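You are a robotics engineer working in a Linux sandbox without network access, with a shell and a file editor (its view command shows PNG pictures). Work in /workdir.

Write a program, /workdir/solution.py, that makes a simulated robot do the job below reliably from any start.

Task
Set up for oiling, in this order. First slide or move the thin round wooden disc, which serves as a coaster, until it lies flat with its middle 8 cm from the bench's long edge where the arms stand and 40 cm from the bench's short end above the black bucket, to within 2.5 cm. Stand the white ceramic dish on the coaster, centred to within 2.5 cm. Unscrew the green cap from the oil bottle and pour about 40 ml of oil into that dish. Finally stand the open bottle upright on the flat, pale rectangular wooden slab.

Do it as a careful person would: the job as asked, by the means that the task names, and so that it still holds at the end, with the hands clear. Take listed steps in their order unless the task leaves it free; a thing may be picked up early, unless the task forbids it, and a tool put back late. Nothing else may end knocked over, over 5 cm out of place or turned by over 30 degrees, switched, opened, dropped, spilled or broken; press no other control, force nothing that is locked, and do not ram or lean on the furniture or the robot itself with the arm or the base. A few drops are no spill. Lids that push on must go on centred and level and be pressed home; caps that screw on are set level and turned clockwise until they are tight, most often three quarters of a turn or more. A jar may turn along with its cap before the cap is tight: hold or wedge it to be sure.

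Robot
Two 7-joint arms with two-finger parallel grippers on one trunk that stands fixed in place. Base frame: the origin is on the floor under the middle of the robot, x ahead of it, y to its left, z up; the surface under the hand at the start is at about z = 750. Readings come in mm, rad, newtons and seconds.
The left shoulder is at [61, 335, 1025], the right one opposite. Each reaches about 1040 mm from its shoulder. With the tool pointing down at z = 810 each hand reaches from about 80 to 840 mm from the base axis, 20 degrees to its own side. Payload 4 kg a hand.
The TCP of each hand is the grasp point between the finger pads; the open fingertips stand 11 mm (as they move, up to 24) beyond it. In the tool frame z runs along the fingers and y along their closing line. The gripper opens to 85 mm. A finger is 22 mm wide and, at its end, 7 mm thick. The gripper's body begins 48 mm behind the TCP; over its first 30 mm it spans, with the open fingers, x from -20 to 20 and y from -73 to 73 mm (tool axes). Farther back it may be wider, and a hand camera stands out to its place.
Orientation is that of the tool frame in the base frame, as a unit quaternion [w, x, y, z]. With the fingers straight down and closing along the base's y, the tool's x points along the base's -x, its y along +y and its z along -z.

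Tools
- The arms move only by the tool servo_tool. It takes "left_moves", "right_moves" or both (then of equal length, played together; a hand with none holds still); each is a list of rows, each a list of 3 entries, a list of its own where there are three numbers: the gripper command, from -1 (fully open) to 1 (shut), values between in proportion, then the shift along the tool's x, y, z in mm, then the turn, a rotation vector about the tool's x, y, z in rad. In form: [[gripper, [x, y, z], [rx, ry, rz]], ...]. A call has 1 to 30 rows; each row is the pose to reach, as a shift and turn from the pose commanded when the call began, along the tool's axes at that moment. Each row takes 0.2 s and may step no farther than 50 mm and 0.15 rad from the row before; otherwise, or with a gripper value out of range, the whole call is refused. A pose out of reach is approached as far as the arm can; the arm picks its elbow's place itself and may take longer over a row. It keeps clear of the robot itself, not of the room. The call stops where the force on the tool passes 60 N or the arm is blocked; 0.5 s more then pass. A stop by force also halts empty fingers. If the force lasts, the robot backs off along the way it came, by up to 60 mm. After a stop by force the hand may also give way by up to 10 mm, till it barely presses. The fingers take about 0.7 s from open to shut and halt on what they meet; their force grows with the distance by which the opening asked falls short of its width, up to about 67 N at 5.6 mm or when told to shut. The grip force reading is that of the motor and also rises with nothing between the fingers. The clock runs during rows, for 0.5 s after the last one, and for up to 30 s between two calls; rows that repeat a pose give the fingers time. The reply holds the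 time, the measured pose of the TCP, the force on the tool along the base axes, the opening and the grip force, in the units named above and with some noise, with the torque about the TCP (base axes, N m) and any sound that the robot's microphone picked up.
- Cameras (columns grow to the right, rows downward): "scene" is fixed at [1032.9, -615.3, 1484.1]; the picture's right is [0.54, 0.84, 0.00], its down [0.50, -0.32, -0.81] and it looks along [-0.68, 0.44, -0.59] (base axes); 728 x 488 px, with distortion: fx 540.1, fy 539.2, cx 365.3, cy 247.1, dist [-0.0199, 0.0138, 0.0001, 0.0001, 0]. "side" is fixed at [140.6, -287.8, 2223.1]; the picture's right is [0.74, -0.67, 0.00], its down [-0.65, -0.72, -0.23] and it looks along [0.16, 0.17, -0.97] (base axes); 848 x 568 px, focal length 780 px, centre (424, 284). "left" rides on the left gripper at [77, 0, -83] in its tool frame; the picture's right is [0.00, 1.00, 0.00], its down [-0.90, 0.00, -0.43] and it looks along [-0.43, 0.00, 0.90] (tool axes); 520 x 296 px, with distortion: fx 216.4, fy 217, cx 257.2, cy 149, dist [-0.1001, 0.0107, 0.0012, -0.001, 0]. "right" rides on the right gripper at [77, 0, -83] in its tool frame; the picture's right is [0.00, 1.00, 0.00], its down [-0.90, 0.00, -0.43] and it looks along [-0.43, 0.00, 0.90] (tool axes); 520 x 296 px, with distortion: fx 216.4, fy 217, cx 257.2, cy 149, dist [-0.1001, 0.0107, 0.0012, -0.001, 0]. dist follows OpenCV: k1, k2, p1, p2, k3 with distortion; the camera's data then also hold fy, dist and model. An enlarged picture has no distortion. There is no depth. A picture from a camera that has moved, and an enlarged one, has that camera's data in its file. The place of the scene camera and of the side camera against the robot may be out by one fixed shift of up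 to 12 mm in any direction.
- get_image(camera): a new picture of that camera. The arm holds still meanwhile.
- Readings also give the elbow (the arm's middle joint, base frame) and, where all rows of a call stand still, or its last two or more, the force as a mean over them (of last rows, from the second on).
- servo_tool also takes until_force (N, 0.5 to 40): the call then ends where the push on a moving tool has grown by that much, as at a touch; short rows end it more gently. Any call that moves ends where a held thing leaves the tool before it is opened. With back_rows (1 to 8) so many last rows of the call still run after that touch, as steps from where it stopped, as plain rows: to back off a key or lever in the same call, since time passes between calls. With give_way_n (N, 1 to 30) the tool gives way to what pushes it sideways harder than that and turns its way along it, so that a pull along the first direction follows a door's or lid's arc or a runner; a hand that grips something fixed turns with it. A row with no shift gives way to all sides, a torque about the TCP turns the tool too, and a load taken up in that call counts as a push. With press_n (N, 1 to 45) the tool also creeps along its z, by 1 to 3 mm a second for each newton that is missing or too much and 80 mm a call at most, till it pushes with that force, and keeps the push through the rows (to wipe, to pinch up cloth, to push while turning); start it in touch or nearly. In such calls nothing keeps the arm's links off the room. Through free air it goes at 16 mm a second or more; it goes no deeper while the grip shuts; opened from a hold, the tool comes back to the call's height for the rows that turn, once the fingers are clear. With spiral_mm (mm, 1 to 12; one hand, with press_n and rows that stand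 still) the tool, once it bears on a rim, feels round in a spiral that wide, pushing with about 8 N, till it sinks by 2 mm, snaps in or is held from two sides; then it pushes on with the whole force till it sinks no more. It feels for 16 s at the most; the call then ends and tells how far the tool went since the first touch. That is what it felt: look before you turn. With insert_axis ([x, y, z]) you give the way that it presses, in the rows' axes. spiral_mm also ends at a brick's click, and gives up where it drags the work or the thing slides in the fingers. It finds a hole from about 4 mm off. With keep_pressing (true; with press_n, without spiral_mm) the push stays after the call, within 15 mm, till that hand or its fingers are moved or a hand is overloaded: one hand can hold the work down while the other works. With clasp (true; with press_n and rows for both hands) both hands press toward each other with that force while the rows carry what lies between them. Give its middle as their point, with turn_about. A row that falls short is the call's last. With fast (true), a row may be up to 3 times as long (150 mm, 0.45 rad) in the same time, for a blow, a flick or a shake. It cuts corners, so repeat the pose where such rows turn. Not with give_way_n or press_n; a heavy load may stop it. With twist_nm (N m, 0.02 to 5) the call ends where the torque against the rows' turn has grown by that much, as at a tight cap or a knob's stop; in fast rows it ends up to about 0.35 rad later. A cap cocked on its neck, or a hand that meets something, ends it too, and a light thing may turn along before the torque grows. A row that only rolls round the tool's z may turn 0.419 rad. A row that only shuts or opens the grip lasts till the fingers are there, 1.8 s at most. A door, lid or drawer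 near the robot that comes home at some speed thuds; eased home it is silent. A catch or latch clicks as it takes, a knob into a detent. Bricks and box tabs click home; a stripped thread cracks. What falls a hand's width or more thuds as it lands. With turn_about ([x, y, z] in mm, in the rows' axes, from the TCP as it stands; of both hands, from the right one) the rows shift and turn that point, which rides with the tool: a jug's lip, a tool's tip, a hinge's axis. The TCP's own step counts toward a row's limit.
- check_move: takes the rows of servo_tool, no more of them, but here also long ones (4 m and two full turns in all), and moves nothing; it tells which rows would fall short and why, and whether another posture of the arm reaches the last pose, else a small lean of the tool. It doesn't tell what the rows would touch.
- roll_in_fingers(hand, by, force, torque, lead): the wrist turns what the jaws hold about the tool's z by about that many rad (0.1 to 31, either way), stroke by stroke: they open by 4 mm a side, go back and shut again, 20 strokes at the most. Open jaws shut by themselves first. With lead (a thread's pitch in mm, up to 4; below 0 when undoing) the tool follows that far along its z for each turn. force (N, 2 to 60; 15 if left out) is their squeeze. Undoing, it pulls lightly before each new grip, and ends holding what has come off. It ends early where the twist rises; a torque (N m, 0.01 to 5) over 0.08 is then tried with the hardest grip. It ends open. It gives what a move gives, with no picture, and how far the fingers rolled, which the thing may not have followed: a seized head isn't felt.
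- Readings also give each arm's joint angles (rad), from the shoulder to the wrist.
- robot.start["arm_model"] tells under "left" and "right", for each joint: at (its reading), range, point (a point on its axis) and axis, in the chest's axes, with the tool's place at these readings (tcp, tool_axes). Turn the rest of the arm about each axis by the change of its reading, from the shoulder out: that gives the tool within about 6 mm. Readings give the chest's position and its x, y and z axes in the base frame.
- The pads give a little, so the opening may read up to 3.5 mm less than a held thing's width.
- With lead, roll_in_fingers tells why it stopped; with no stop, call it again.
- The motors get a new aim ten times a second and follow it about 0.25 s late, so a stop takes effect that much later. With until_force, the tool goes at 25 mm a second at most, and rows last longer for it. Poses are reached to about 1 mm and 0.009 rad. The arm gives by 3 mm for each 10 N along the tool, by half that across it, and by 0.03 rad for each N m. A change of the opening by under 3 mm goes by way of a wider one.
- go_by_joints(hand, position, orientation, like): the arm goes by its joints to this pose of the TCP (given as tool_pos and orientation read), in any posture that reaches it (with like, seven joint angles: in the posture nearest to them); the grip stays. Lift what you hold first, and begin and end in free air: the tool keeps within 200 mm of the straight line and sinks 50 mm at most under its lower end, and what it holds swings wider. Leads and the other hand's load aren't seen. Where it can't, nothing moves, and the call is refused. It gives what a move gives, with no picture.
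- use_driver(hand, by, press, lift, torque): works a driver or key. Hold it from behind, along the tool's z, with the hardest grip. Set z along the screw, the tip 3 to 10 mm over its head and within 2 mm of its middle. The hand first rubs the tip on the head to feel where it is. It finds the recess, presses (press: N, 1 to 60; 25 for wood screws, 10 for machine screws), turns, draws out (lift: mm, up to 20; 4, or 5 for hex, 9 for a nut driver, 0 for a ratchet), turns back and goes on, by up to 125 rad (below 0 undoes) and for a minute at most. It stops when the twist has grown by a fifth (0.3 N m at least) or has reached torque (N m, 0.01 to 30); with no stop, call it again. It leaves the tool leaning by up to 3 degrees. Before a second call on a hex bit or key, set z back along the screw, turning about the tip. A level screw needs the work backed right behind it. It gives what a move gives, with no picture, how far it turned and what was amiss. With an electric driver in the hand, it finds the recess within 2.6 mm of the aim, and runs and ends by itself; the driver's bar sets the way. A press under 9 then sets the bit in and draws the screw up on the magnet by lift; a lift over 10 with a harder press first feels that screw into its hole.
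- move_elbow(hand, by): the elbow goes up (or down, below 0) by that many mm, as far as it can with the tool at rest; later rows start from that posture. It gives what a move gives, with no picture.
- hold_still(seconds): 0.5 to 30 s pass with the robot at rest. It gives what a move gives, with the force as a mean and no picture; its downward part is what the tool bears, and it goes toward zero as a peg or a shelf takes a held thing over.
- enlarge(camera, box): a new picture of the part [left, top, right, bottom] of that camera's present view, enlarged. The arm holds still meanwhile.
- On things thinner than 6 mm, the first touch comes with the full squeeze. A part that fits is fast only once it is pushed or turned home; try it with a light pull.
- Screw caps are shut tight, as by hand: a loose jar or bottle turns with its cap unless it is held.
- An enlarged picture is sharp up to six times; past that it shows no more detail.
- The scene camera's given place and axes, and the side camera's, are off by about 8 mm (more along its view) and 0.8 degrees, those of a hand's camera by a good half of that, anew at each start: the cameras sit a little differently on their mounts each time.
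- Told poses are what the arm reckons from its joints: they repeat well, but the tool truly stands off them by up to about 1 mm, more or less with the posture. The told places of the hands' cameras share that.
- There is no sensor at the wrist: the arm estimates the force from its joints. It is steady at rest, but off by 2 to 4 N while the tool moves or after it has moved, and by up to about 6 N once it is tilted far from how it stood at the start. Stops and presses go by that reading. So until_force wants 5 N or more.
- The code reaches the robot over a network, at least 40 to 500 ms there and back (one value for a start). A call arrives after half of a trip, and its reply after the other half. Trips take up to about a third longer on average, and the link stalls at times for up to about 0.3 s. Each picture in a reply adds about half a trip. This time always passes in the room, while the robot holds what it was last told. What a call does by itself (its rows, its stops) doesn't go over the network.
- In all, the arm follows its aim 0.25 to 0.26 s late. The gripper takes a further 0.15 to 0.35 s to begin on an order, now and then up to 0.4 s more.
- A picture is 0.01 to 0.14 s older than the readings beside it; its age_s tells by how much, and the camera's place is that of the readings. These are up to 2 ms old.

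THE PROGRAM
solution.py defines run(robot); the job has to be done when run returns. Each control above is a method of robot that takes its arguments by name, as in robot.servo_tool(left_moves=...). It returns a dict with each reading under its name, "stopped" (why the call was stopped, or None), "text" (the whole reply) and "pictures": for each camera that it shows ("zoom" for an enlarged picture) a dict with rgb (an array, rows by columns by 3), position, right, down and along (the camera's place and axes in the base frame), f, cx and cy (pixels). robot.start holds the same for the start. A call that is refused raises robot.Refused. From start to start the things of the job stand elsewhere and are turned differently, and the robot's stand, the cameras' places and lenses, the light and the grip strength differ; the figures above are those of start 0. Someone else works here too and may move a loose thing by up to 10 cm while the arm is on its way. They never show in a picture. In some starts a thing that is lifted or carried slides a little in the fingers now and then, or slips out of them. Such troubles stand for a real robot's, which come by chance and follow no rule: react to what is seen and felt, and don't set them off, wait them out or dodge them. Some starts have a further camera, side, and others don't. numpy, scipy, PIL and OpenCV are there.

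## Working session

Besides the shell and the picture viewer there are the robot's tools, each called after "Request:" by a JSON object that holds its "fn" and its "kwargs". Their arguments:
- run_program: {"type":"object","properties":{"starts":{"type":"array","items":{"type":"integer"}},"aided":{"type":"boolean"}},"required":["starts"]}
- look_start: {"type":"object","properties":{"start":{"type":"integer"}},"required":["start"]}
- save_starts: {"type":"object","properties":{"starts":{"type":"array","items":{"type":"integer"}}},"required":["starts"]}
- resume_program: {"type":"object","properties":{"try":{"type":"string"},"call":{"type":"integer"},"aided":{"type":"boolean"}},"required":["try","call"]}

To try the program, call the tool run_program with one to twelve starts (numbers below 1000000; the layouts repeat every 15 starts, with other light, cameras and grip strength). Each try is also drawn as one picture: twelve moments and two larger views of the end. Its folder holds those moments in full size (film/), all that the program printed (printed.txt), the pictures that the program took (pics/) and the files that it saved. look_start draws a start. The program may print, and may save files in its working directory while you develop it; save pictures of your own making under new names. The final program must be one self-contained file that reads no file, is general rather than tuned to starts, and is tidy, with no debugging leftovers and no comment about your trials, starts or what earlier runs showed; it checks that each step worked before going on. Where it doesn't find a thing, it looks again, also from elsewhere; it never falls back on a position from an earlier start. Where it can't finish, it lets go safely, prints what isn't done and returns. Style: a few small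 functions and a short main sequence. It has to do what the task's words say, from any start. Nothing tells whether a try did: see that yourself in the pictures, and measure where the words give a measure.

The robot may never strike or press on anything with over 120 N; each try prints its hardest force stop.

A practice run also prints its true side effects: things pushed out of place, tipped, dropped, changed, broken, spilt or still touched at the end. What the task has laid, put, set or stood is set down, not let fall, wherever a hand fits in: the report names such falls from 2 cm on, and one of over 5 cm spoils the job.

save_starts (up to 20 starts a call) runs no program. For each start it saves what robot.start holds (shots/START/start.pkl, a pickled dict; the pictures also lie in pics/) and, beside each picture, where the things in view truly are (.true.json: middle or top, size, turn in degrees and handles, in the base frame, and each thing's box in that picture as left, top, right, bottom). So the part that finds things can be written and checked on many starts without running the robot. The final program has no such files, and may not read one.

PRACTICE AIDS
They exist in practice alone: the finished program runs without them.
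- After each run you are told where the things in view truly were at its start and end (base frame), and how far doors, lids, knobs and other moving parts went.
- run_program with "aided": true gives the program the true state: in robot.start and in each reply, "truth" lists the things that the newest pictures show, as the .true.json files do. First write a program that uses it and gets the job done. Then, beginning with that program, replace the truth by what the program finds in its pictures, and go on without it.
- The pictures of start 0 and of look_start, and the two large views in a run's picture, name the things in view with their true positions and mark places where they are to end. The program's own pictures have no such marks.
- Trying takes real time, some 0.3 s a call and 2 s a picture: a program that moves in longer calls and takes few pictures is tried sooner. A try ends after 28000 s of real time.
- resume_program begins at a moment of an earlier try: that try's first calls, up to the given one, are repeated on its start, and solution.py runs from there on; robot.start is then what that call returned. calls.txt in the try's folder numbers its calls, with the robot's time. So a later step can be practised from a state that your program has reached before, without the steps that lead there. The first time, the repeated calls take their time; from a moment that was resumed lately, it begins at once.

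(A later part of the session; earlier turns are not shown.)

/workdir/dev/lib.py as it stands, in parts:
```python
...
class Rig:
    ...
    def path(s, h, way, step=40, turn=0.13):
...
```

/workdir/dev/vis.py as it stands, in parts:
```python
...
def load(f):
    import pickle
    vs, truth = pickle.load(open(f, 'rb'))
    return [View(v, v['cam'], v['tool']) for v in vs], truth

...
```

View /workdir/my/m.png

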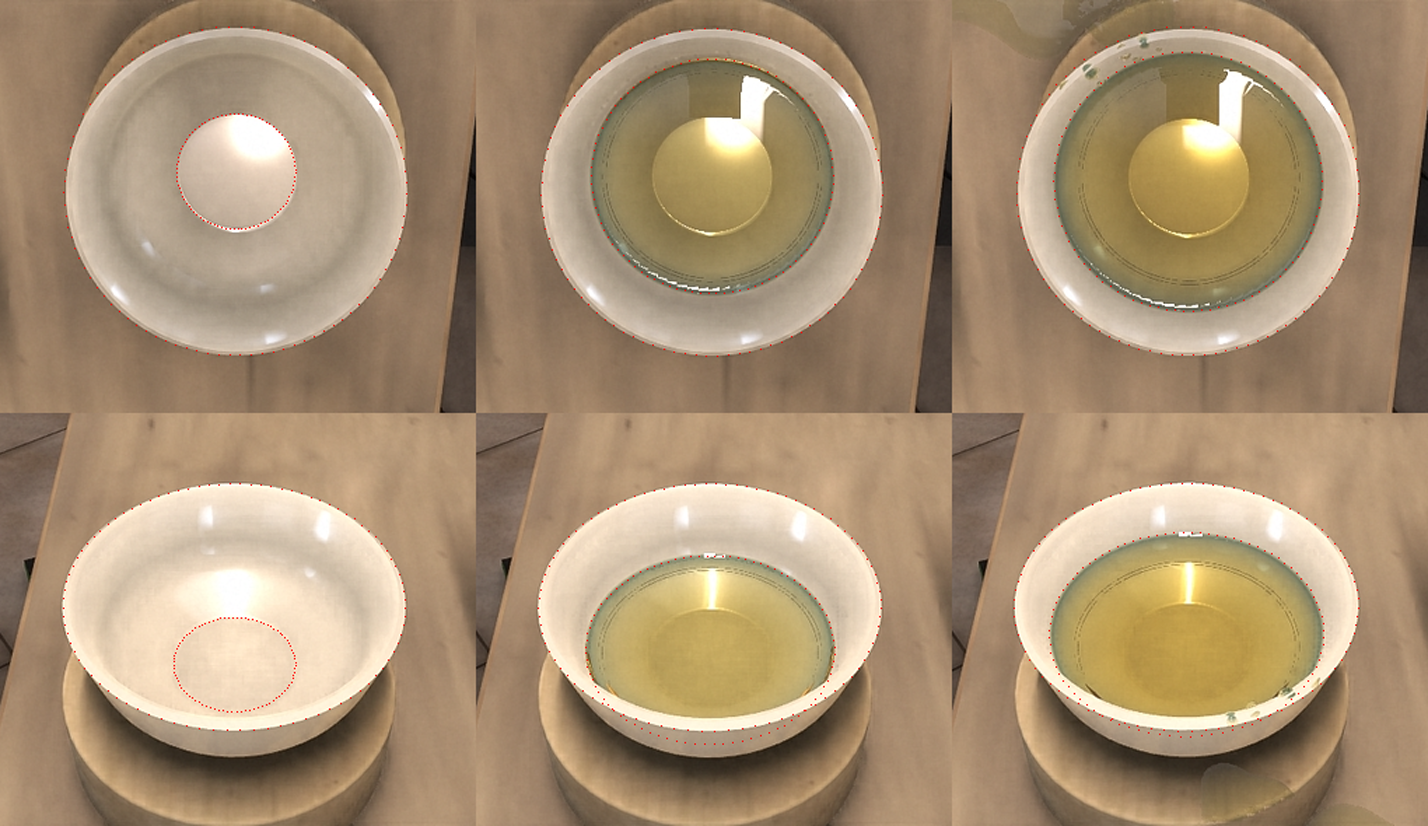

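```bash
cd /workdir; ls; ls runs; cat dev/lib.py; cat dev/vis.py
```

```text
dev
my
pics
runs
shots
solution.py
start0
002_start0
003_start10
004_start0
005_start0
006_start0
007_start0
008_start0
009_start0
009_start10
009_start4
010_start1
010_start11
010_start12
010_start13
010_start14
010_start2
010_start3
010_start5
010_start6
010_start7
010_start8
010_start9
011_start0
import numpy as np, json
from scipy.spatial.transform import Rotation as Rot
UP = np.array([0, 0, 1.])
def unit(v): v = np.asarray(v, float); return v / np.linalg.norm(v)
def heading(az): return np.array([np.cos(az), np.sin(az), 0.])
def tool_axes(az, pitch):
    """fingers point along azimuth az, pitch below level; camera on top (pitch 90: camera ahead)"""
    z = heading(az) * np.cos(pitch) - UP * np.sin(pitch)
    x = heading(az) * np.sin(pitch) + UP * np.cos(pitch)
    return np.column_stack([x, np.cross(z, x), z])
def down(az=np.pi): return tool_axes(az, np.pi / 2)
class Rig:
    def __init__(s, robot):
        s.robot = robot; s.r = dict(robot.start); s.truth = {}; s.fixed = {k: v for k, v in robot.start['pictures'].items() if k in ('scene', 'side')}
        s.note(robot.start)
        s.grip = {h: np.clip(1 - 2 * s.r[h + '_finger_gap'] / 85, -1, 1) for h in ('left', 'right')}
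    def note(s, r):
        s.r.update(r)
        for t in r.get('truth') or []: s.truth[t['name']] = t
        return r
    def call(s, name, **k): return s.note(getattr(s.robot, name)(**k))
    def pose(s, h):
        w, x, y, z = s.r[h + '_orientation']
        return np.array(s.r[h + '_tool_pos'], float), Rot.from_quat([x, y, z, w]).as_matrix()
    def rows(s, h, poses, grip):
        p0, R0 = s.pose(h)
        return [[float(grip), (R0.T @ (p - p0)).tolist(), Rot.from_matrix(R0.T @ R).as_rotvec().tolist()] for p, R in poses]
    def path(s, h, way, step=40, turn=0.13):
        p0, R0 = s.pose(h); out = []
        for p, R in way:
            p = p0 if p is None else np.asarray(p, float); R = R0 if R is None else R
            w = Rot.from_matrix(R @ R0.T).as_rotvec()
            n = max(1, int(np.ceil(max(np.linalg.norm(p - p0) / step, np.linalg.norm(w) / turn))))
            out += [(p0 + (p - p0) * k / n, Rot.from_rotvec(w * k / n).as_matrix() @ R0) for k in range(1, n + 1)]
            p0, R0 = p, R
        return out
    def play(s, h, poses, grip=None, **k):
        if grip is not None: s.grip[h] = grip
        for i in range(0, len(poses), 30):
            r = s.call('servo_tool', **{h + '_moves': s.rows(h, poses[i:i + 30], s.grip[h])}, **k)
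            if r['stopped']: print('  stopped:', r['stopped']); break
        return r
    def move(s, h, p=None, R=None, grip=None, step=40, turn=0.13, **k):
        return s.play(h, s.path(h, [(p, R)], step, turn), grip, **k)
    def fingers(s, h, gap):
        s.grip[h] = float(np.clip(1 - 2 * gap / 85, -1, 1))
        return s.call('servo_tool', **{h + '_moves': [[s.grip[h], [0, 0, 0], [0, 0, 0]]]})
    def show(s, h, tag=''):
        r = s.r
        print(tag, 't', r['t'], h, r[h + '_tool_pos'], 'F', r[h + '_wrist_force'], 'T', r[h + '_ft_torque'], 'gap', r[h + '_finger_gap'], r[h + '_grasp_force'], 'q', r[h + '_joint angles'], 'elb', r[h + '_elbow'])
    def true(s, name, cam=None):
        if cam: s.call('get_image', camera=cam)
        t = s.truth[name]; return np.array(t.get('centre', t.get('top')), float)
    def zoom(s, cam, p, size):
        c = s.fixed.get(cam) or s.call('get_image', camera=cam)['pictures'][cam]
        if cam in ('scene', 'side'): s.fixed[cam] = c
        d = np.asarray(p) - c['position']; z = d @ c['along']
        u, v, hw = c['cx'] + c['f'] * (d @ c['right']) / z, c['cy'] + c['f'] * (d @ c['down']) / z, c['f'] * size / z / 2
        H, W = c['rgb'].shape[:2]
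        box = [max(0, u - hw * W / H), max(0, v - hw), min(W, u + hw * W / H), min(H, v + hw)]
        return s.call('enlarge', camera=cam, box=[float(b) for b in box])['pictures']['zoom']

from scipy.optimize import least_squares
def chain(model, q):
    """tool place, tool axes and joint points (chest frame) at joint angles q"""
    R, t = np.eye(3), np.zeros(3); pts = []
    for a, c, d in zip(model['axis'], model['point'], np.asarray(q) - model['at']):
        a, c = np.array(a), np.array(c)
        pts.append(R @ c + t)
        S = Rot.from_rotvec(unit(a) * d).as_matrix()
        R, t = R @ S, R @ (c - S @ c) + t
    return R @ model['tcp'] + t, R @ np.array(model['tool_axes']).T, np.array(pts)
CHEST = np.array([0, 0, 1025.])
def posture(model, p, R, seed):
    lo, hi = np.array(model['range']).T
    def res(q):
        pp, RR, _ = chain(model, q)
        return np.r_[pp + CHEST - p, 300 * Rot.from_matrix(RR @ R.T).as_rotvec(), 2 * q[2]]
    s = least_squares(res, np.clip(seed, lo + .06, hi - .06), bounds=(lo + .05, hi - .05))
    return s.x, np.linalg.norm(s.fun[:6])

def quat(R): x, y, z, w = Rot.from_matrix(R).as_quat(); return [float(w), float(x), float(y), float(z)]
def best_posture(model, p, R):
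    lo, hi = np.array(model['range']).T
    w = p - R[:, 2] * 309 - CHEST - model['point'][1]
    j1 = np.arctan2(w[1], w[0]) * model['axis'][0][2]
    out = []
    for j5, j6, j7 in [(0, 1, 0), (0, 1, 2.4), (0, 1, -2.4), (0, -1, 0), (2, -1.3, 0), (-2, -1.3, 0)]:
        q, e = posture(model, p, R, [j1, .8, 0, 1.6, j5, j6, j7])
        out.append((e + np.sum((q[[2, 4, 5, 6]] / hi[[2, 4, 5, 6]]) ** 4), e, q))
    return min(out, key=lambda o: o[0])[1:]
def goto(g, h, p, R):
    e, q = best_posture(g.robot.start['arm_model'][h], np.asarray(p, float), R)
    return g.call('go_by_joints', hand=h, position=[float(v) for v in p], orientation=quat(R), like=q.tolist())
import numpy as np, cv2
from scipy.spatial.transform import Rotation as Rot
from scipy.optimize import least_squares
from scipy import ndimage
BENCH = 750.
class View:
    def __init__(s, pic, name, tool=None):
        s.name, s.tool, s.rgb = name, tool, np.asarray(pic['rgb'])
        s.told = np.array(pic['position'], float), np.column_stack([pic['right'], pic['down'], pic['along']])
        s.focal = np.array([pic['f'], pic.get('fy', pic['f'])]); s.middle = np.array([pic['cx'], pic['cy']])
        s.dist = pic.get('dist', np.zeros(5)); s.mount(np.zeros(6))
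    def mount(s, error):
        p, R = s.told
        s.place, s.axes = p + R @ error[:3], R @ Rot.from_rotvec(error[3:] / 500).as_matrix()
    def project(s, P):
        c = (P - s.place) @ s.axes
        z = np.maximum(c[..., 2], 1e-3); x, y = c[..., 0] / z, c[..., 1] / z
        r = np.minimum(x * x + y * y, 4); k1, k2, p1, p2, k3 = s.dist
        return np.stack([x * k + 2 * p1 * x * y + p2 * (r + 2 * x * x), y * k + p1 * (r + 2 * y * y) + 2 * p2 * x * y], -1) * s.focal + s.middle
    def ray(s, uv):
        K = np.array([[s.focal[0], 0, s.middle[0]], [0, s.focal[1], s.middle[1]], [0, 0, 1]])
        xy = cv2.undistortPointsIter(np.float64(uv).reshape(-1, 1, 2), K, np.float64(s.dist), None, None, (3, 30, 1e-9))[:, 0]
        return np.c_[xy, np.ones(len(xy))]
    def sees(s, P, uv):
        h, w = s.rgb.shape[:2]
        ok = (uv[..., 0] > 1) & (uv[..., 0] < w - 2) & (uv[..., 1] > 1) & (uv[..., 1] < h - 2) & ((P - s.place) @ s.axes[:, 2] > 20)
        if s.tool is not None:
            p, R = s.tool[:2]; c = (s.place - p) @ R; d = (P - s.place) @ R
            t = (c[0] - 16) / np.maximum(-d[..., 0], 1e-6)
            y, z = np.abs(c[1] + t * d[..., 1]), c[2] + t * d[..., 2]
            ok &= ~((t < 1) & (y < 85) & ((z < -42) | ((z < 14) & (y > 30))))
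        return ok
    def sample(s, P):
        uv = s.project(P); ok = s.sees(P, uv)
        return cv2.remap(s.rgb.astype(np.float32), np.clip(uv, -9, 9999).astype(np.float32), None, cv2.INTER_LINEAR), ok
def grid(x0, x1, y0, y1, step, z):
    x, y = np.meshgrid(np.arange(x0, x1, step), np.arange(y0, y1, step), indexing='ij')
    return np.dstack([x, y, np.full(x.shape, float(z))])
def load(f):
    import pickle
    vs, truth = pickle.load(open(f, 'rb'))
    return [View(v, v['cam'], v['tool']) for v in vs], truth

def grain(view, G):
    rgb, ok = view.sample(G)
    light = np.log(rgb.mean(2) + 10)
    fine = cv2.GaussianBlur(light, (0, 0), 0.8) - cv2.GaussianBlur(light, (0, 0), 4)
    return np.tanh(fine / 0.05), ndimage.binary_erosion(ok, iterations=4)

def grain_matches(a, b, G, reach, half=14):
    (fa, oka), (fb, okb) = a, b
    both = ndimage.minimum_filter(oka & okb, 2 * half + 1, mode='constant')
    m = half + reach
    both[:m] = both[-m:] = both[:, :m] = both[:, -m:] = False
    out = []
    spots = cv2.goodFeaturesToTrack(fa, 120, 0.01, 14, mask=both.astype(np.uint8), blockSize=15) if both.any() else None
    for j, i in ([] if spots is None else spots[:, 0].astype(int)):
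        c = cv2.matchTemplate(fb[i - m:i + m + 1, j - m:j + m + 1], fa[i - half:i + half + 1, j - half:j + half + 1], cv2.TM_CCOEFF_NORMED)
        k, l = np.unravel_index(c.argmax(), c.shape)
        if c[k, l] > 0.6 and 0 < k < 2 * reach and 0 < l < 2 * reach:
            peak = lambda u, v, w: 0.5 * (u - w) / (u - 2 * v + w - 1e-9)
            shift = np.array([k - reach + peak(*c[k - 1:k + 2, l]), l - reach + peak(*c[k, l - 1:l + 2]), 0])
            out.append([G[i, j], G[i, j] + shift * (G[1, 0, 0] - G[0, 0, 0])])
    return np.reshape(out, (-1, 2, 3))

def on_plane(view, rays, z):
    d = rays @ view.axes.T
    return view.place + d * ((z - view.place[2]) / d[:, 2:])

def calibrate(views, verbose=False):
    names = sorted({v.name for v in views})
    G = grid(180, 1060, -800, 460, 2, BENCH)
    x = np.zeros(6 * len(names))
    prior = np.repeat([4. if n in ('left', 'right') else 8. for n in names], 6)
    for reach, scales in ((14, (6, 3, 1.5)), (3, (1, 0.7))):
        maps = [grain(v, G) for v in views]; pairs = []
        for i, a in enumerate(views):
            for j, b in enumerate(views[:i]):
                m = grain_matches(maps[i], maps[j], G, reach)
                if len(m): pairs.append((a, a.ray(a.project(m[:, 0])), b, b.ray(b.project(m[:, 1]))))
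        def misfit(x):
            for v in views: v.mount(x.reshape(-1, 6)[names.index(v.name)])
            return np.concatenate([(on_plane(a, ra, BENCH) - on_plane(b, rb, BENCH))[:, :2] for a, ra, b, rb in pairs])
        for s in scales:
            for _ in range(2):
                w = 1 / (1 + np.sum(misfit(x) ** 2, 1, keepdims=True) / s ** 2)
                x = least_squares(lambda x: np.r_[(misfit(x) * w).ravel(), x / prior], x, max_nfev=3).x
        r = np.linalg.norm(misfit(x), axis=1)
        if verbose: print(len(r), 'inliers', (r < 1.5).sum(), 'median', np.median(r[r < 3]).round(2))
    return dict(zip(names, x.reshape(-1, 6)))

def spin(a): return np.array([[np.cos(a), -np.sin(a)], [np.sin(a), np.cos(a)]])
def ring(r, n=120):
    a = np.linspace(0, 2 * np.pi, n, endpoint=False)
    d = np.c_[np.cos(a), np.sin(a)]
    return r * d, d
def polyline(*corners):
    pts, nrm = [], []
    for a, b in zip(np.array(corners[:-1], float), np.array(corners[1:], float)):
        L = np.linalg.norm(b - a); t = np.arange(4, L - 3, 2.)[:, None] / L
        pts.append(a + t * (b - a)); nrm.append(0 * t + [(b - a)[1] / L, -(b - a)[0] / L])
    return np.vstack(pts), np.vstack(nrm)
def warmth(rgb): return np.log((rgb[..., 0] + 8) / (rgb[..., 2] + 8))
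def fields(views, G, tints):
    """per cell, over the views that see it: edge direction as a doubled angle, and colour against the bench's"""
    step = G[1, 0, 0] - G[0, 0, 0]
    edge = np.zeros(G.shape[:2], complex); tint = np.zeros(G.shape[:2]); n = np.zeros(G.shape[:2])
    for v in views:
        rgb, ok = v.sample(G)
        if not ok.any(): continue
        ok = ndimage.binary_erosion(ok, iterations=2, border_value=1)
        L = cv2.GaussianBlur(np.log(rgb + 25), (0, 0), max(0.7, 1.0 / step))
        L = np.dstack([L.mean(2), 2 * (L[..., 0] - L[..., 2])])
        gx, gy = np.gradient(L, step, axis=(0, 1))
        J = ((gx + 1j * gy) ** 2).sum(2); m = np.sqrt((gx ** 2 + gy ** 2).sum(2))
        edge += ok * J / (m + 1e-9) / (m + 0.03); tint += ok * (warmth(rgb) - tints[v.name]); n += ok
    return edge / np.maximum(n, 1), tint / np.maximum(n, 1), n > 0
def along(field, pts, weights):
    """mean of field * weights over the points (in cells), for every placing of them"""
    r = int(np.abs(pts).max()) + 2; k = np.zeros((2 * r + 1, 2 * r + 1), np.float32)
    base = np.floor(pts).astype(int); f = pts - base
    for d in ((0, 0), (0, 1), (1, 0), (1, 1)):
        np.add.at(k, tuple((base + d + r).T), weights * np.prod(np.where(d, f, 1 - f), 1) / len(pts))
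    return cv2.filter2D(np.float32(field), -1, k, borderType=cv2.BORDER_CONSTANT)
def search(views, G, outline, angles, tint_range, tints):
    step = G[1, 0, 0] - G[0, 0, 0]
    edge, tint, seen = fields(views, G, tints)
    wrong = np.clip(np.maximum(tint_range[0] - tint, tint - tint_range[1]) / 0.1, 0, 1) * seen
    out = []
    for a in angles:
        pts, nrm = outline[0] @ spin(a).T / step, outline[1] @ spin(a).T
        d = (nrm[:, 0] + 1j * nrm[:, 1]) ** 2
        out.append(along(edge.real, pts, d.real) + along(edge.imag, pts, d.imag) - 0.4 * along(wrong, pts - nrm * 7 / step, 1))
    return np.array(out), tint
def peaks(S, G, angles, n=2, apart=25):
    S = S.copy(); out = []; step = G[1, 0, 0] - G[0, 0, 0]
    for _ in range(n):
        k, i, j = np.unravel_index(S.argmax(), S.shape)
        out.append((G[i, j, :2].copy(), angles[k], float(S[k, i, j]), (i, j)))
        S[:, np.linalg.norm(G[..., :2] - G[i, j, :2], axis=2) < apart] = -9
    return out
def bench_tints(views):
    G = grid(400, 640, -500, 200, 5, BENCH); t = {}
    for v in views:
        rgb, ok = v.sample(G); t.setdefault(v.name, []).append(warmth(rgb)[ok])
    return {k: np.median(np.concatenate(a)) for k, a in t.items()}

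def from_file(f, name, cal=None, tool=None):
    import json
    pic = json.load(open(f[:-4] + '.json')); pic['rgb'] = cv2.imread(f)[..., ::-1]
    v = View(pic, name, tool)
    if cal is not None: v.mount(cal[name])
    return v
```

```bash
cd /workdir; ls dev my; cat solution.py; cat start0/pics/000_left.json
```

```text
dev:
__pycache__
lib.py
mont.py
vis.py

my:
left.png
m.png
scene0.png
scene1.png
scene2.png
sets.pkl
side.png
z.png
import sys; sys.path.insert(0, '/workdir/dev')
from lib import *
import pickle
def run(robot):
    g = Rig(robot); g.grip['left'] = 1
    d = g.true('oil dish', 'right'); b = g.true('oil bottle', 'scene')
    p0, R0 = g.pose('left'); u = heading(np.radians(170))
    lip0 = np.array([b[0], b[1], 908]) + u * 12
    def at(tilt):
        S = Rot.from_rotvec(np.cross(UP, u) * np.radians(tilt)).as_matrix()
        p = d - u * np.interp(tilt, [0, 50], [125, 10]) + S @ (p0 - lip0); p[2] = 875
        return p, S @ R0
    out = []
    def level():
        g.play('left', g.path('left', [at(t) for t in (40, 20, 0)], 15, 0.08))
        r = g.call('hold_still', seconds=20); pics = []
        for tcp, R in (([d[0], d[1] - 10, 990], down(np.radians(270))), ([d[0], d[1] - 130, 900], tool_axes(np.radians(90), np.radians(22)))):
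            g.move('right', tcp, R) if False else goto(g, 'right', tcp, R)
            pics.append(g.zoom('right', d + [0, 0, 10], 125))
        pics.append(g.zoom('left', g.pose('left')[0] + [0, 0, 10], 90))
        print(r['left_mean force'], r['left_ft_torque']); out.append((pics, g.pose('left')))
        goto(g, 'right', [d[0], d[1] - 120, 1020], down(np.radians(270)))
    goto(g, 'right', [d[0], d[1] - 120, 1020], down(np.radians(270)))
    g.move('left', p0 + [0, 0, 50]); g.move('left', [d[0] + 150, d[1], 875], step=20); g.move('left', *at(0), step=20)
    level()
    for t in (85, 86.2, 87.4, 88.6, 89.8, 91, 92.5):
        g.play('left', g.path('left', [at(a) for a in (20, 40, 60, 80)], 15, 0.08) )
        g.play('left', g.path('left', [at(t)], 15, 0.02)); g.call('hold_still', seconds=6)
        g.play('left', g.path('left', [at(70)], 15, 0.05)); print(t, end=' ')
        level()
    pickle.dump(out, open('levels.pkl', 'wb')); print(g.truth['oil dish'])
{"position": [370.3, 108.7, 1159.8], "right": [0.001, 1.0, 0.0018], "down": [0.9033, -0.0016, 0.429], "along": [0.429, 0.0011, -0.9033], "f": 216.4, "cx": 257.2, "cy": 149.0, "fy": 217.0, "dist": [-0.1001, 0.0107, 0.0012, -0.001, 0], "model": "radial", "age_s": 0.111}
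```

View /workdir/start0/pics/000_scene.png

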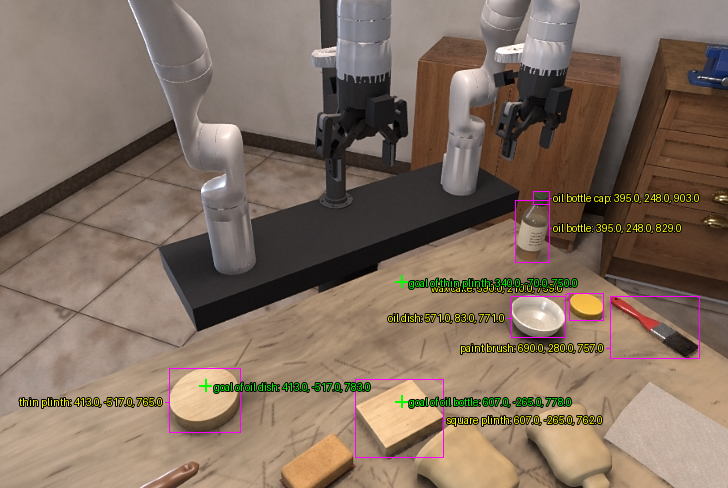

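```bash
cd /workdir; ls runs/007_start0 runs/007_start0/pics runs/008_start0/pics runs/011_start0; cat runs/007_start0/calls.txt | cut -c1-200 | head -60; cat runs/007_start0/printed.txt | cut -c1-400; python -c "
import pickle
s=pickle.load(open('shots/0/start.pkl','rb'))
for k,v in s.items():
    if k not in ('pictures',): print(k, str(v)[:1500])
"
```

```text
runs/007_start0:
calls.txt
film
film.png
pics
printed.txt
solution.py

runs/007_start0/pics:
029_left.json
029_left.png
030_side.json
030_side.png
043_left.json
043_left.png
050_left.json
050_left.png
051_right.json
051_right.png
058_right.json
058_right.png
061_right.json
061_right.png
062_zoom.json
062_zoom.png

runs/008_start0/pics:
063_zoom.json
063_zoom.png
064_right.json
064_right.png
065_scene.json
065_scene.png
070_right.json
070_right.png
073_zoom.json
073_zoom.png
077_zoom.json
077_zoom.png
081_zoom.json
081_zoom.png
084_zoom.json
084_zoom.png
088_zoom.json
088_zoom.png
089_scene.json
089_scene.png
090_zoom.json
090_zoom.png
091_left.json
091_left.png
094_zoom.json
094_zoom.png
098_zoom.json
098_zoom.png
101_zoom.json
101_zoom.png
102_zoom.json
102_zoom.png
103_left.json
103_left.png
107_zoom.json
107_zoom.png
110_zoom.json
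110_zoom.png
114_zoom.json
114_zoom.png
115_zoom.json
115_zoom.png
116_left.json
116_left.png
119_zoom.json
119_zoom.png
123_zoom.json
123_zoom.png

runs/011_start0:
calls.txt
film
film.png
levels.pkl
pics
printed.txt
solution.py
1 3.0 s servo_tool
2 5.3 s servo_tool
3 12.2 s servo_tool
4 13.5 s servo_tool
5 13.9 s get_image
6 16.7 s servo_tool
7 17.1 s get_image
8 20.0 s servo_tool
9 23.7 s servo_tool
10 24.1 s enlarge
11 26.1 s servo_tool
12 26.5 s enlarge
13 28.8 s servo_tool
14 29.1 s enlarge
15 29.7 s get_image
16 30.3 s get_image
17 33.6 s servo_tool
18 35.7 s servo_tool
19 37.2 s servo_tool
20 38.6 s servo_tool
21 39.0 s get_image
22 39.6 s get_image
23 42.2 s servo_tool
24 54.4 s go_by_joints
25 56.4 s servo_tool
26 61.7 s servo_tool
27 63.9 s servo_tool
28 65.4 s servo_tool
29 68.2 s servo_tool
30 70.3 s servo_tool
31 70.7 s get_image
32 74.9 s servo_tool
33 79.5 s servo_tool
34 117.6 s roll_in_fingers
35 119.3 s servo_tool
36 119.7 s get_image
37 120.2 s get_image
38 123.1 s servo_tool
39 125.0 s servo_tool
40 126.9 s servo_tool
41 128.3 s servo_tool
42 130.0 s servo_tool
43 130.5 s get_image
44 133.0 s servo_tool
45 133.4 s get_image
46 133.9 s enlarge
[-7.33588676e-01  7.81297667e-01 -4.49520909e-17  1.65718998e+00
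  2.33186420e+00 -1.94146685e+00 -4.92570986e-01] 5.579894261150099e-13
joints t 54.4 left [405.0, 358.7, 1040.7] F [1.5, 1.3, 3.2] T [0.66, -0.21, -0.13] gap 84.8 0.0 q [-0.745, 0.784, -0.017, 1.656, 2.335, -1.936, -0.503] elb [275.0, 535.2, 1323.0]
pre t 56.4 left [404.6, 358.5, 840.5] F [0.1, 3.0, 3.6] T [0.76, -0.19, -0.02] gap 84.8 0.1 q [-0.763, 1.203, -0.045, 1.59, 2.416, -1.67, -0.264] elb [340.0, 605.0, 1176.0]
at t 61.7 left [395.5, 250.1, 824.1] F [0.1, 3.5, 3.5] T [0.68, -0.18, -0.05] gap 84.8 0.1 q [-0.637, 1.203, -0.11, 1.829, 2.283, -1.426, -0.154] elb [372.0, 568.1, 1177.2]
grip t 63.9 left [395.4, 250.4, 824.3] F [-0.4, 3.7, 3.3] T [0.66, -0.14, 0.06] gap 54.7 65.4 q [-0.637, 1.203, -0.11, 1.831, 2.283, -1.426, -0.152] elb [372.0, 568.1, 1177.2]
lift t 65.4 left [395.5, 249.9, 845.8] F [1.0, 2.0, 1.2] T [0.63, -0.28, -0.04] gap 54.7 65.8 q [-0.639, 1.15, -0.113, 1.855, 2.279, -1.442, -0.175] elb [365.0, 563.0, 1196.9]
carry t 68.2 left [419.9, 90.0, 844.7] F [0.0, 3.1, 1.5] T [0.66, -0.2, 0.13] gap 54.7 65.5 q [-0.354, 1.175, -0.288, 1.88, 2.049, -1.232, -0.211] elb [422.1, 469.0, 1189.0]
  stopped: stopped in row 5 (left hand): the force on the tool changed by as much as was asked; the commanded pose now lies on the row's line, as far along as the tool got
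stood t 70.3 left [419.9, 89.8, 824.3] F [0.0, 2.4, 3.5] T [0.55, -0.28, 0.06] gap 54.7 66.2 q [-0.351, 1.227, -0.281, 1.857, 2.053, -1.225, -0.185] elb [428.9, 470.9, 1168.9]
above t 74.9 right [419.9, 85.7, 994.8] F [-0.2, -0.1, -0.4] T [0.01, -0.06, -0.02] gap 47.2 0.1 q [0.431, 0.778, -0.934, 1.145, 0.602, 1.482, 1.709] elb [328.0, -215.0, 1328.0]
at cap t 79.5 right [420.0, 88.0, 920.3] F [-1.0, -1.1, 0.9] T [0.18, -0.32, 0.12] gap 47.2 0.1 q [0.419, 0.852, -0.913, 1.281, 0.663, 1.312, 1.648] elb [349.2, -210.0, 1306.1]
it has come off its thread and is still held -7.505 3
rolled t 117.6 right [420.1, 86.9, 930.2] F [-0.6, -0.1, -0.1] T [0.08, -0.13, 0.12] gap 29.1 66.4 q [0.375, 0.897, -1.054, 1.264, 0.759, 1.391, 2.808] elb [366.0, -219.0, 1291.0]
  stopped: stopped in row 5 (right hand): the force on the tool changed by as much as was asked; the commanded pose now lies on the row's line, as far along as the tool got
cap down t 126.9 right [400.0, -300.5, 775.3] F [-2.7, 0.8, 1.2] T [-0.11, -0.31, 0.04] gap 29.1 67.3 q [-0.396, 0.696, -0.67, 2.185, 0.871, 0.548, 2.203] elb [303.9, -439.0, 1350.0]
{'name': 'oil bottle cap', 'centre': [401.0, -300.0, 758.0], 'size': [30.0, 30.0, 16.0], 'yaw': -157.0, 'tilt': 0, 'foot_top_z': [750.0, 766.0]}
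watch t 133.0 right [316.6, -156.6, 1010.4] F [-0.9, -1.0, 1.6] T [0.09, -0.21, 0.0] gap 84.8 0.0 q [-0.553, 0.532, -1.658, 1.897, 0.541, 1.337, 2.752] elb [230.9, -449.9, 1390.9]
stopped None
text t: 0.0
left_tool_pos: [447.0, 108.7, 1077.2]
left_orientation: [0.0, 0.0, 1.0, 0.001]
left_wrist_force: [0.0, 0.0, 0.0]
left_ft_torque: [0.0, 0.0, 0.0]
left_finger_gap: 85.1
left_grasp_force: 0.1
left_joint angles: [0.222, 0.358, -0.44, 1.354, 0.152, 1.463, 2.487]
left_elbow: [203.1, 303.9, 1420.0]
right_tool_pos: [407.5, -212.8, 1109.1]
right_orientation: [0.0, 0.0, 1.0, 0.0]
right_wrist_force: [0.0, 0.0, 0.0]
right_ft_torque: [0.0, 0.0, 0.0]
right_finger_gap: 85.1
right_grasp_force: 0.1
right_joint angles: [-0.6, 0.347, -1.295, 1.492, 0.333, 1.552, 2.459]
right_elbow: [168.1, -415.9, 1423.1]
chest position: [-0.2, -0.0, 1025.0]
chest axes: [[1.0, -0.0002, 0.0], [0.0002, 1.0, 0.0], [0.0, 0.0, 1.0]]
t 0.0
left_tool_pos [447.0, 108.7, 1077.2]
left_orientation [0.0, 0.0, 1.0, 0.001]
left_wrist_force [0.0, 0.0, 0.0]
left_ft_torque [0.0, 0.0, 0.0]
left_finger_gap 85.1
left_grasp_force 0.1
left_joint angles [0.222, 0.358, -0.44, 1.354, 0.152, 1.463, 2.487]
left_elbow [203.1, 303.9, 1420.0]
right_tool_pos [407.5, -212.8, 1109.1]
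right_orientation [0.0, 0.0, 1.0, 0.0]
right_wrist_force [0.0, 0.0, 0.0]
right_ft_torque [0.0, 0.0, 0.0]
right_finger_gap 85.1
right_grasp_force 0.1
right_joint angles [-0.6, 0.347, -1.295, 1.492, 0.333, 1.552, 2.459]
right_elbow [168.1, -415.9, 1423.1]
chest position [-0.2, -0.0, 1025.0]
chest axes [[1.0, -0.0002, 0.0], [0.0002, 1.0, 0.0], [0.0, 0.0, 1.0]]
arm_model {'left': {'at': [0.22166, 0.35849, -0.44035, 1.35368, 0.15202, 1.46276, 2.48675], 'range': [[-3.05433, 3.05433], [-2.19911, 2.19911], [-3.05433, 3.05433], [0.03491, 2.53073], [-3.05433, 3.05433], [-2.04204, 2.04204], [-3.05433, 3.05433]], 'point': [[60.0, 330.0, -128.4], [61.2, 335.2, 0.0], [134.6, 325.2, 197.0], [202.9, 303.9, 395.0], [363.6, 172.9, 373.3], [447.1, 108.7, 361.8], [447.0, 108.7, 194.4]], 'axis': [[0.0, 0.0, -1.0], [0.2198, 0.9755, 0.0], [0.3423, -0.0771, 0.9364], [0.5883, 0.7947, -0.1496], [0.7892, -0.6046, -0.1083], [0.6082, 0.7938, 0.0009], [0.0002, 0.001, -1.0]], 'slides': [False, False, False, False, False, False, False], 'tcp': [447.1, 108.8, 52.3], 'tool_axes': [[-1.0, -0.001, -0.0002], [-0.001, 1.0, 0.001], [0.0002, 0.001, -1.0]]}, 'right': {'at': [-0.60092, 0.34732, -1.29416, 1.49243, 0.33423, 1.55177, 2.45847], 'range': [[-3.05433, 3.05433], [-2.19911, 2.19911], [-3.05433, 3.05433], [0.03491, 2.53073], [-3.05433, 3.05433], [-2.04204, 2.04204], [-3.05433, 3.05433]], 'point': [[60.0, -330.0, -128.4], [57.0, -334.4, 0.0], [112.4, -380.2, 197.8], [167.7, -416.0, 397.7], [325.6, -279.7, 395.8], [407.6, -212.7, 393.8], [407.5, -212.6, 226.4]], 'axis': [[0.0, 0.0, 1.0], [0.5654, 0.8248, 0.0], [-0.2808, 0.1924, -0.9403], [-0.5917, 0.7367, 0.3274], [-0.7754, -0.6312, 0.019], [-0.6313, 0.7755, -0.0005], [-0.0003, 0.0004, 1.0]], 'slides': [False, False, False, False, False, False, False], 'tcp':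 [407.6, -212.7, 84.3], 'tool_axes': [[-1.0, -0.0001, -0.0003], [-0
```

```bash
cd /workdir; cat runs/007_start0/solution.py; cat runs/005_start0/solution.py; cat > /tmp/lay.py <<'E'
import sys; sys.path.insert(0,'/workdir/dev')
import pickle, numpy as np, json, glob
S=pickle.load(open('my/sets.pkl','rb'))
for k in sorted(S):
    v,t,c=S[k]
    if k==0: print(type(t)); print(t)
E
python /tmp/lay.py
```

```text
import sys; sys.path.insert(0, '/workdir/dev')
from lib import *
def rz(a): return Rot.from_rotvec([0, 0, a]).as_matrix()
def quat(R): x, y, z, w = Rot.from_matrix(R).as_quat(); return [float(w), float(x), float(y), float(z)]
def run(robot):
    g = Rig(robot); m = robot.start['arm_model']['left']
    b = g.true('oil bottle', 'side')
    g.move('left', [420, 100, 1060], grip=-1)
    az = np.radians(-95); Rb = tool_axes(az, np.radians(8))
    tcp = np.array([b[0], b[1], 825]) - Rb[:, 2] * 2
    pre = tcp - Rb[:, 2] * 110
    q, e = posture(m, pre + [0, 0, 200], Rb, [-.7, 1, 0, 1.8, 2, -1.4, 0]); print(q, e)
    g.call('go_by_joints', hand='left', position=(pre + [0, 0, 200]).tolist(), orientation=quat(Rb), like=q.tolist()); g.show('left', 'joints')
    g.move('left', pre); g.show('left', 'pre')
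    g.move('left', tcp, step=20, until_force=8); g.show('left', 'at')
    g.fingers('left', 0); g.show('left', 'grip')
    g.move('left', tcp + [0, 0, 20], step=10); g.show('left', 'lift')
    W = np.array([420, 90, 825]); Rw = tool_axes(np.radians(-100), np.radians(8))
    g.move('left', W + [0, 0, 20], Rw, step=20); g.show('left', 'carry')
    g.move('left', W - [0, 0, 4], step=5, until_force=5); g.show('left', 'stood')
    cap = g.true('oil bottle cap', 'left')
    g.move('right', cap + [0, 0, 90], down(np.radians(170)), grip=-0.1); g.show('right', 'above')
    g.move('right', cap + [0, 0, 17], step=15, until_force=6); g.show('right', 'at cap')
    r = g.call('roll_in_fingers', hand='right', by=-12, force=30, torque=2, lead=-3)
    print(r['stopped'], r['fingers rolled'], r['strokes']); g.show('right', 'rolled')
    g.grip['right'] = 1
    g.move('right', g.pose('right')[0] + [0, 0, 50], step=15)
    g.call('get_image', camera='left'); g.call('get_image', camera='right')
    g.move('right', [400, -250, 950], down())
    g.move('right', [400, -300, 790]); g.move('right', [400, -300, 765], until_force=5, step=5); g.show('right', 'cap down')
    g.fingers('right', 50); g.move('right', [400, -300, 900])
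    d = g.true('oil dish', 'right'); print(g.truth['oil bottle cap'])
    Rr = tool_axes(np.radians(180 + 50), np.radians(90))
    g.move('right', [d[0] - 30, d[1] - 70, 1010], Rr, grip=-1); g.show('right', 'watch')
    g.zoom('right', d, 140)
import sys; sys.path.insert(0, '/workdir/dev')
from lib import *
def rz(a): return Rot.from_rotvec([0, 0, a]).as_matrix()
def run(robot):
    g = Rig(robot); g.grip['left'] = 1
    g.call('get_image', camera='side')
    d = g.true('thin plinth'); c = g.true('oil dish')
    p, R = g.pose('left')
    turn = rz(np.radians(-25))
    off = turn @ (p - c)
    g.move('left', np.array([d[0], d[1], 771 + 30 + 20]) + off, turn @ R, step=25); g.show('left', 'over')
    g.move('left', np.array([d[0], d[1], 771 + 30 - 6]) + off, step=5, until_force=5); g.show('left', 'down')
    g.fingers('left', 35)
    p, R = g.pose('left')
    g.move('left', p - R[:, 2] * 80)
    g.call('get_image', camera='left'); print(g.truth['oil dish'], g.truth['thin plinth'])
    b = g.true('oil bottle')
    az = np.radians(-85); Rb = tool_axes(az, np.radians(15))
    tcp = np.array([b[0], b[1], 825])
    pre = tcp - Rb[:, 2] * 110
    g.move('left', [400, 150, 1060], down(np.radians(230)), grip=-1); g.show('left', 'up')
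    g.move('left', pre + [0, 0, 180], Rb); g.show('left', 'pre-up')
    g.move('left', pre); g.show('left', 'pre')
    g.call('get_image', camera='left')
    g.move('left', tcp, step=20, until_force=8); g.show('left', 'at')
    g.fingers('left', 0); g.show('left', 'grip')
    g.call('get_image', camera='left'); print(g.truth['oil bottle'])
    g.move('left', tcp + [0, 0, 20], step=10); g.show('left', 'lift')
    W = np.array([400, 90, 825]); Rw = tool_axes(np.radians(-70), np.radians(15))
    g.move('left', W + [0, 0, 20], Rw, step=20); g.show('left', 'carry')
    g.move('left', W - [0, 0, 4], step=5, until_force=5); g.show('left', 'stood')
    g.call('get_image', camera='left'); print(g.truth['oil bottle'], g.truth['oil bottle cap'])
    cap = g.true('oil bottle cap')
    g.move('right', cap + [0, 0, 90], down(np.radians(200)), grip=-0.3); g.show('right', 'above')
    g.call('get_image', camera='right')
    g.move('right', cap + [0, 0, 14], step=15, until_force=6); g.show('right', 'at cap')
    g.zoom('scene', cap, 250)
    for k in range(3):
        r = g.call('roll_in_fingers', hand='right', by=-12, force=30, torque=2, lead=-3)
        print(r['text']); g.show('right', 'rolled'); g.show('left')
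        g.zoom('scene', cap, 250); print(g.truth['oil bottle'], g.truth['oil bottle cap'])
        if r['right_finger_gap'] < 31: break
<class 'dict'>
{'thin plinth': {'name': 'thin plinth', 'centre': [413.0, -517.0, 765.0], 'size': [110.0, 110.0, 30.0], 'yaw': 1.0, 'tilt': 0, 'foot_top_z': [750.0, 780.0]}, 'carving bench': {'name': 'carving bench', 'top': [610.0, -350.0, 750.0], 'size': [1340.0, 690.0], 'yaw': -90.0}, 'oil dish': {'name': 'oil dish', 'centre': [571.0, 83.0, 771.0], 'size': [100.0, 98.0, 41.0], 'yaw': 153.0, 'tilt': 0, 'foot_top_z': [750.0, 791.0]}, 'oil bottle': {'name': 'oil bottle', 'centre': [395.0, 248.0, 829.0], 'size': [56.0, 56.0, 158.0], 'yaw': -162.0, 'tilt': 0, 'foot_top_z': [750.0, 908.0]}, 'square plinth': {'name': 'square plinth', 'centre': [607.0, -265.0, 762.0], 'size': [110.0, 90.0, 25.0], 'yaw': 89.0, 'tilt': 0, 'foot_top_z': [750.0, 775.0]}, 'oil bottle cap': {'name': 'oil bottle cap', 'centre': [395.0, 248.0, 903.0], 'size': [30.0, 30.0, 16.0], 'yaw': -162.0, 'tilt': 0, 'foot_top_z': [895.0, 911.0]}, 'wax cake': {'name': 'wax cake', 'centre': [590.0, 210.0, 759.0], 'size': [65.0, 65.0, 18.0], 'yaw': -90.0, 'tilt': 0, 'foot_top_z': [750.0, 768.0]}, 'paint brush': {'name': 'paint brush', 'centre': [690.0, 280.0, 757.0], 'size': [176.0, 41.0, 13.0], 'yaw': 0.0, 'tilt': 0, 'foot_top_z': [750.0, 763.0], 'handles': [[639.0, 280.0, 756.0]]}, 'sanding block': {'name': 'sanding block', 'centre': [620.0, -420.0, 766.0], 'size': [100.0, 55.0, 32.0], 'yaw': -82.0, 'tilt': 0, 'foot_top_z': [750.0, 782.0]}, 'cotton rag': {'name': 'cotton rag', 'centre': [872.0, 85.0, 751.0], 'corners': [[968.0, 14.0, 753.0], [943.0, 180.0, 751.0], [776.0, 155.0, 751.0], [807.0, -11.0, 754.0]], 'top_z': 754.0, 'own_corners': [[776.0, 155.0, 751.0], [807.0, -11.0, 754.0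], [968.0, 14.0, 753.0], [943.0, 180.0, 751.0]], 'lies_open': 1.0}, 'small torso blank': {'name': 'small torso blank', 'centre': [811.0, -89.0, 778.0], 'size': [103.0, 64.0, 126.0], 'yaw': 74.0, 'tilt': 94, 'foot_top_z': [740.0, 816.0]}, 'pale torso blank': {'name': 'pale torso blank', 'centre': [764.0, -241.0, 782.0], 'size': [119.0, 74.0, 146.0], 'yaw': 96.0, 'tilt': 94, 'foot_top_z': [739.0, 826.0]}, 'sandpaper sheet': {'name': 'sandpaper sheet', 'centre': [740.0, -430.0, 750.0], 'corners': [[796.0, -406.0, 750.0], [698.0, -386.0, 750.0], [684.0, -454.0, 750.0], [782.0, -475.0, 750.0]], 'top_z': 750.0, 'own_corners': [[698.0, -386.0, 750.0], [684.0, -454.0, 750.0], [782.0, -475.0, 750.0], [796.0, -406.0, 750.0]], 'lies_open': 1.0}, 'spired puppet head': {'name': 'spired puppet head', 'centre': [876.0, -525.0, 852.0], 'size': [111.0, 70.0, 180.0], 'yaw': -10.0, 'tilt': 0, 'foot_top_z': [762.0, 942.0]}}
```

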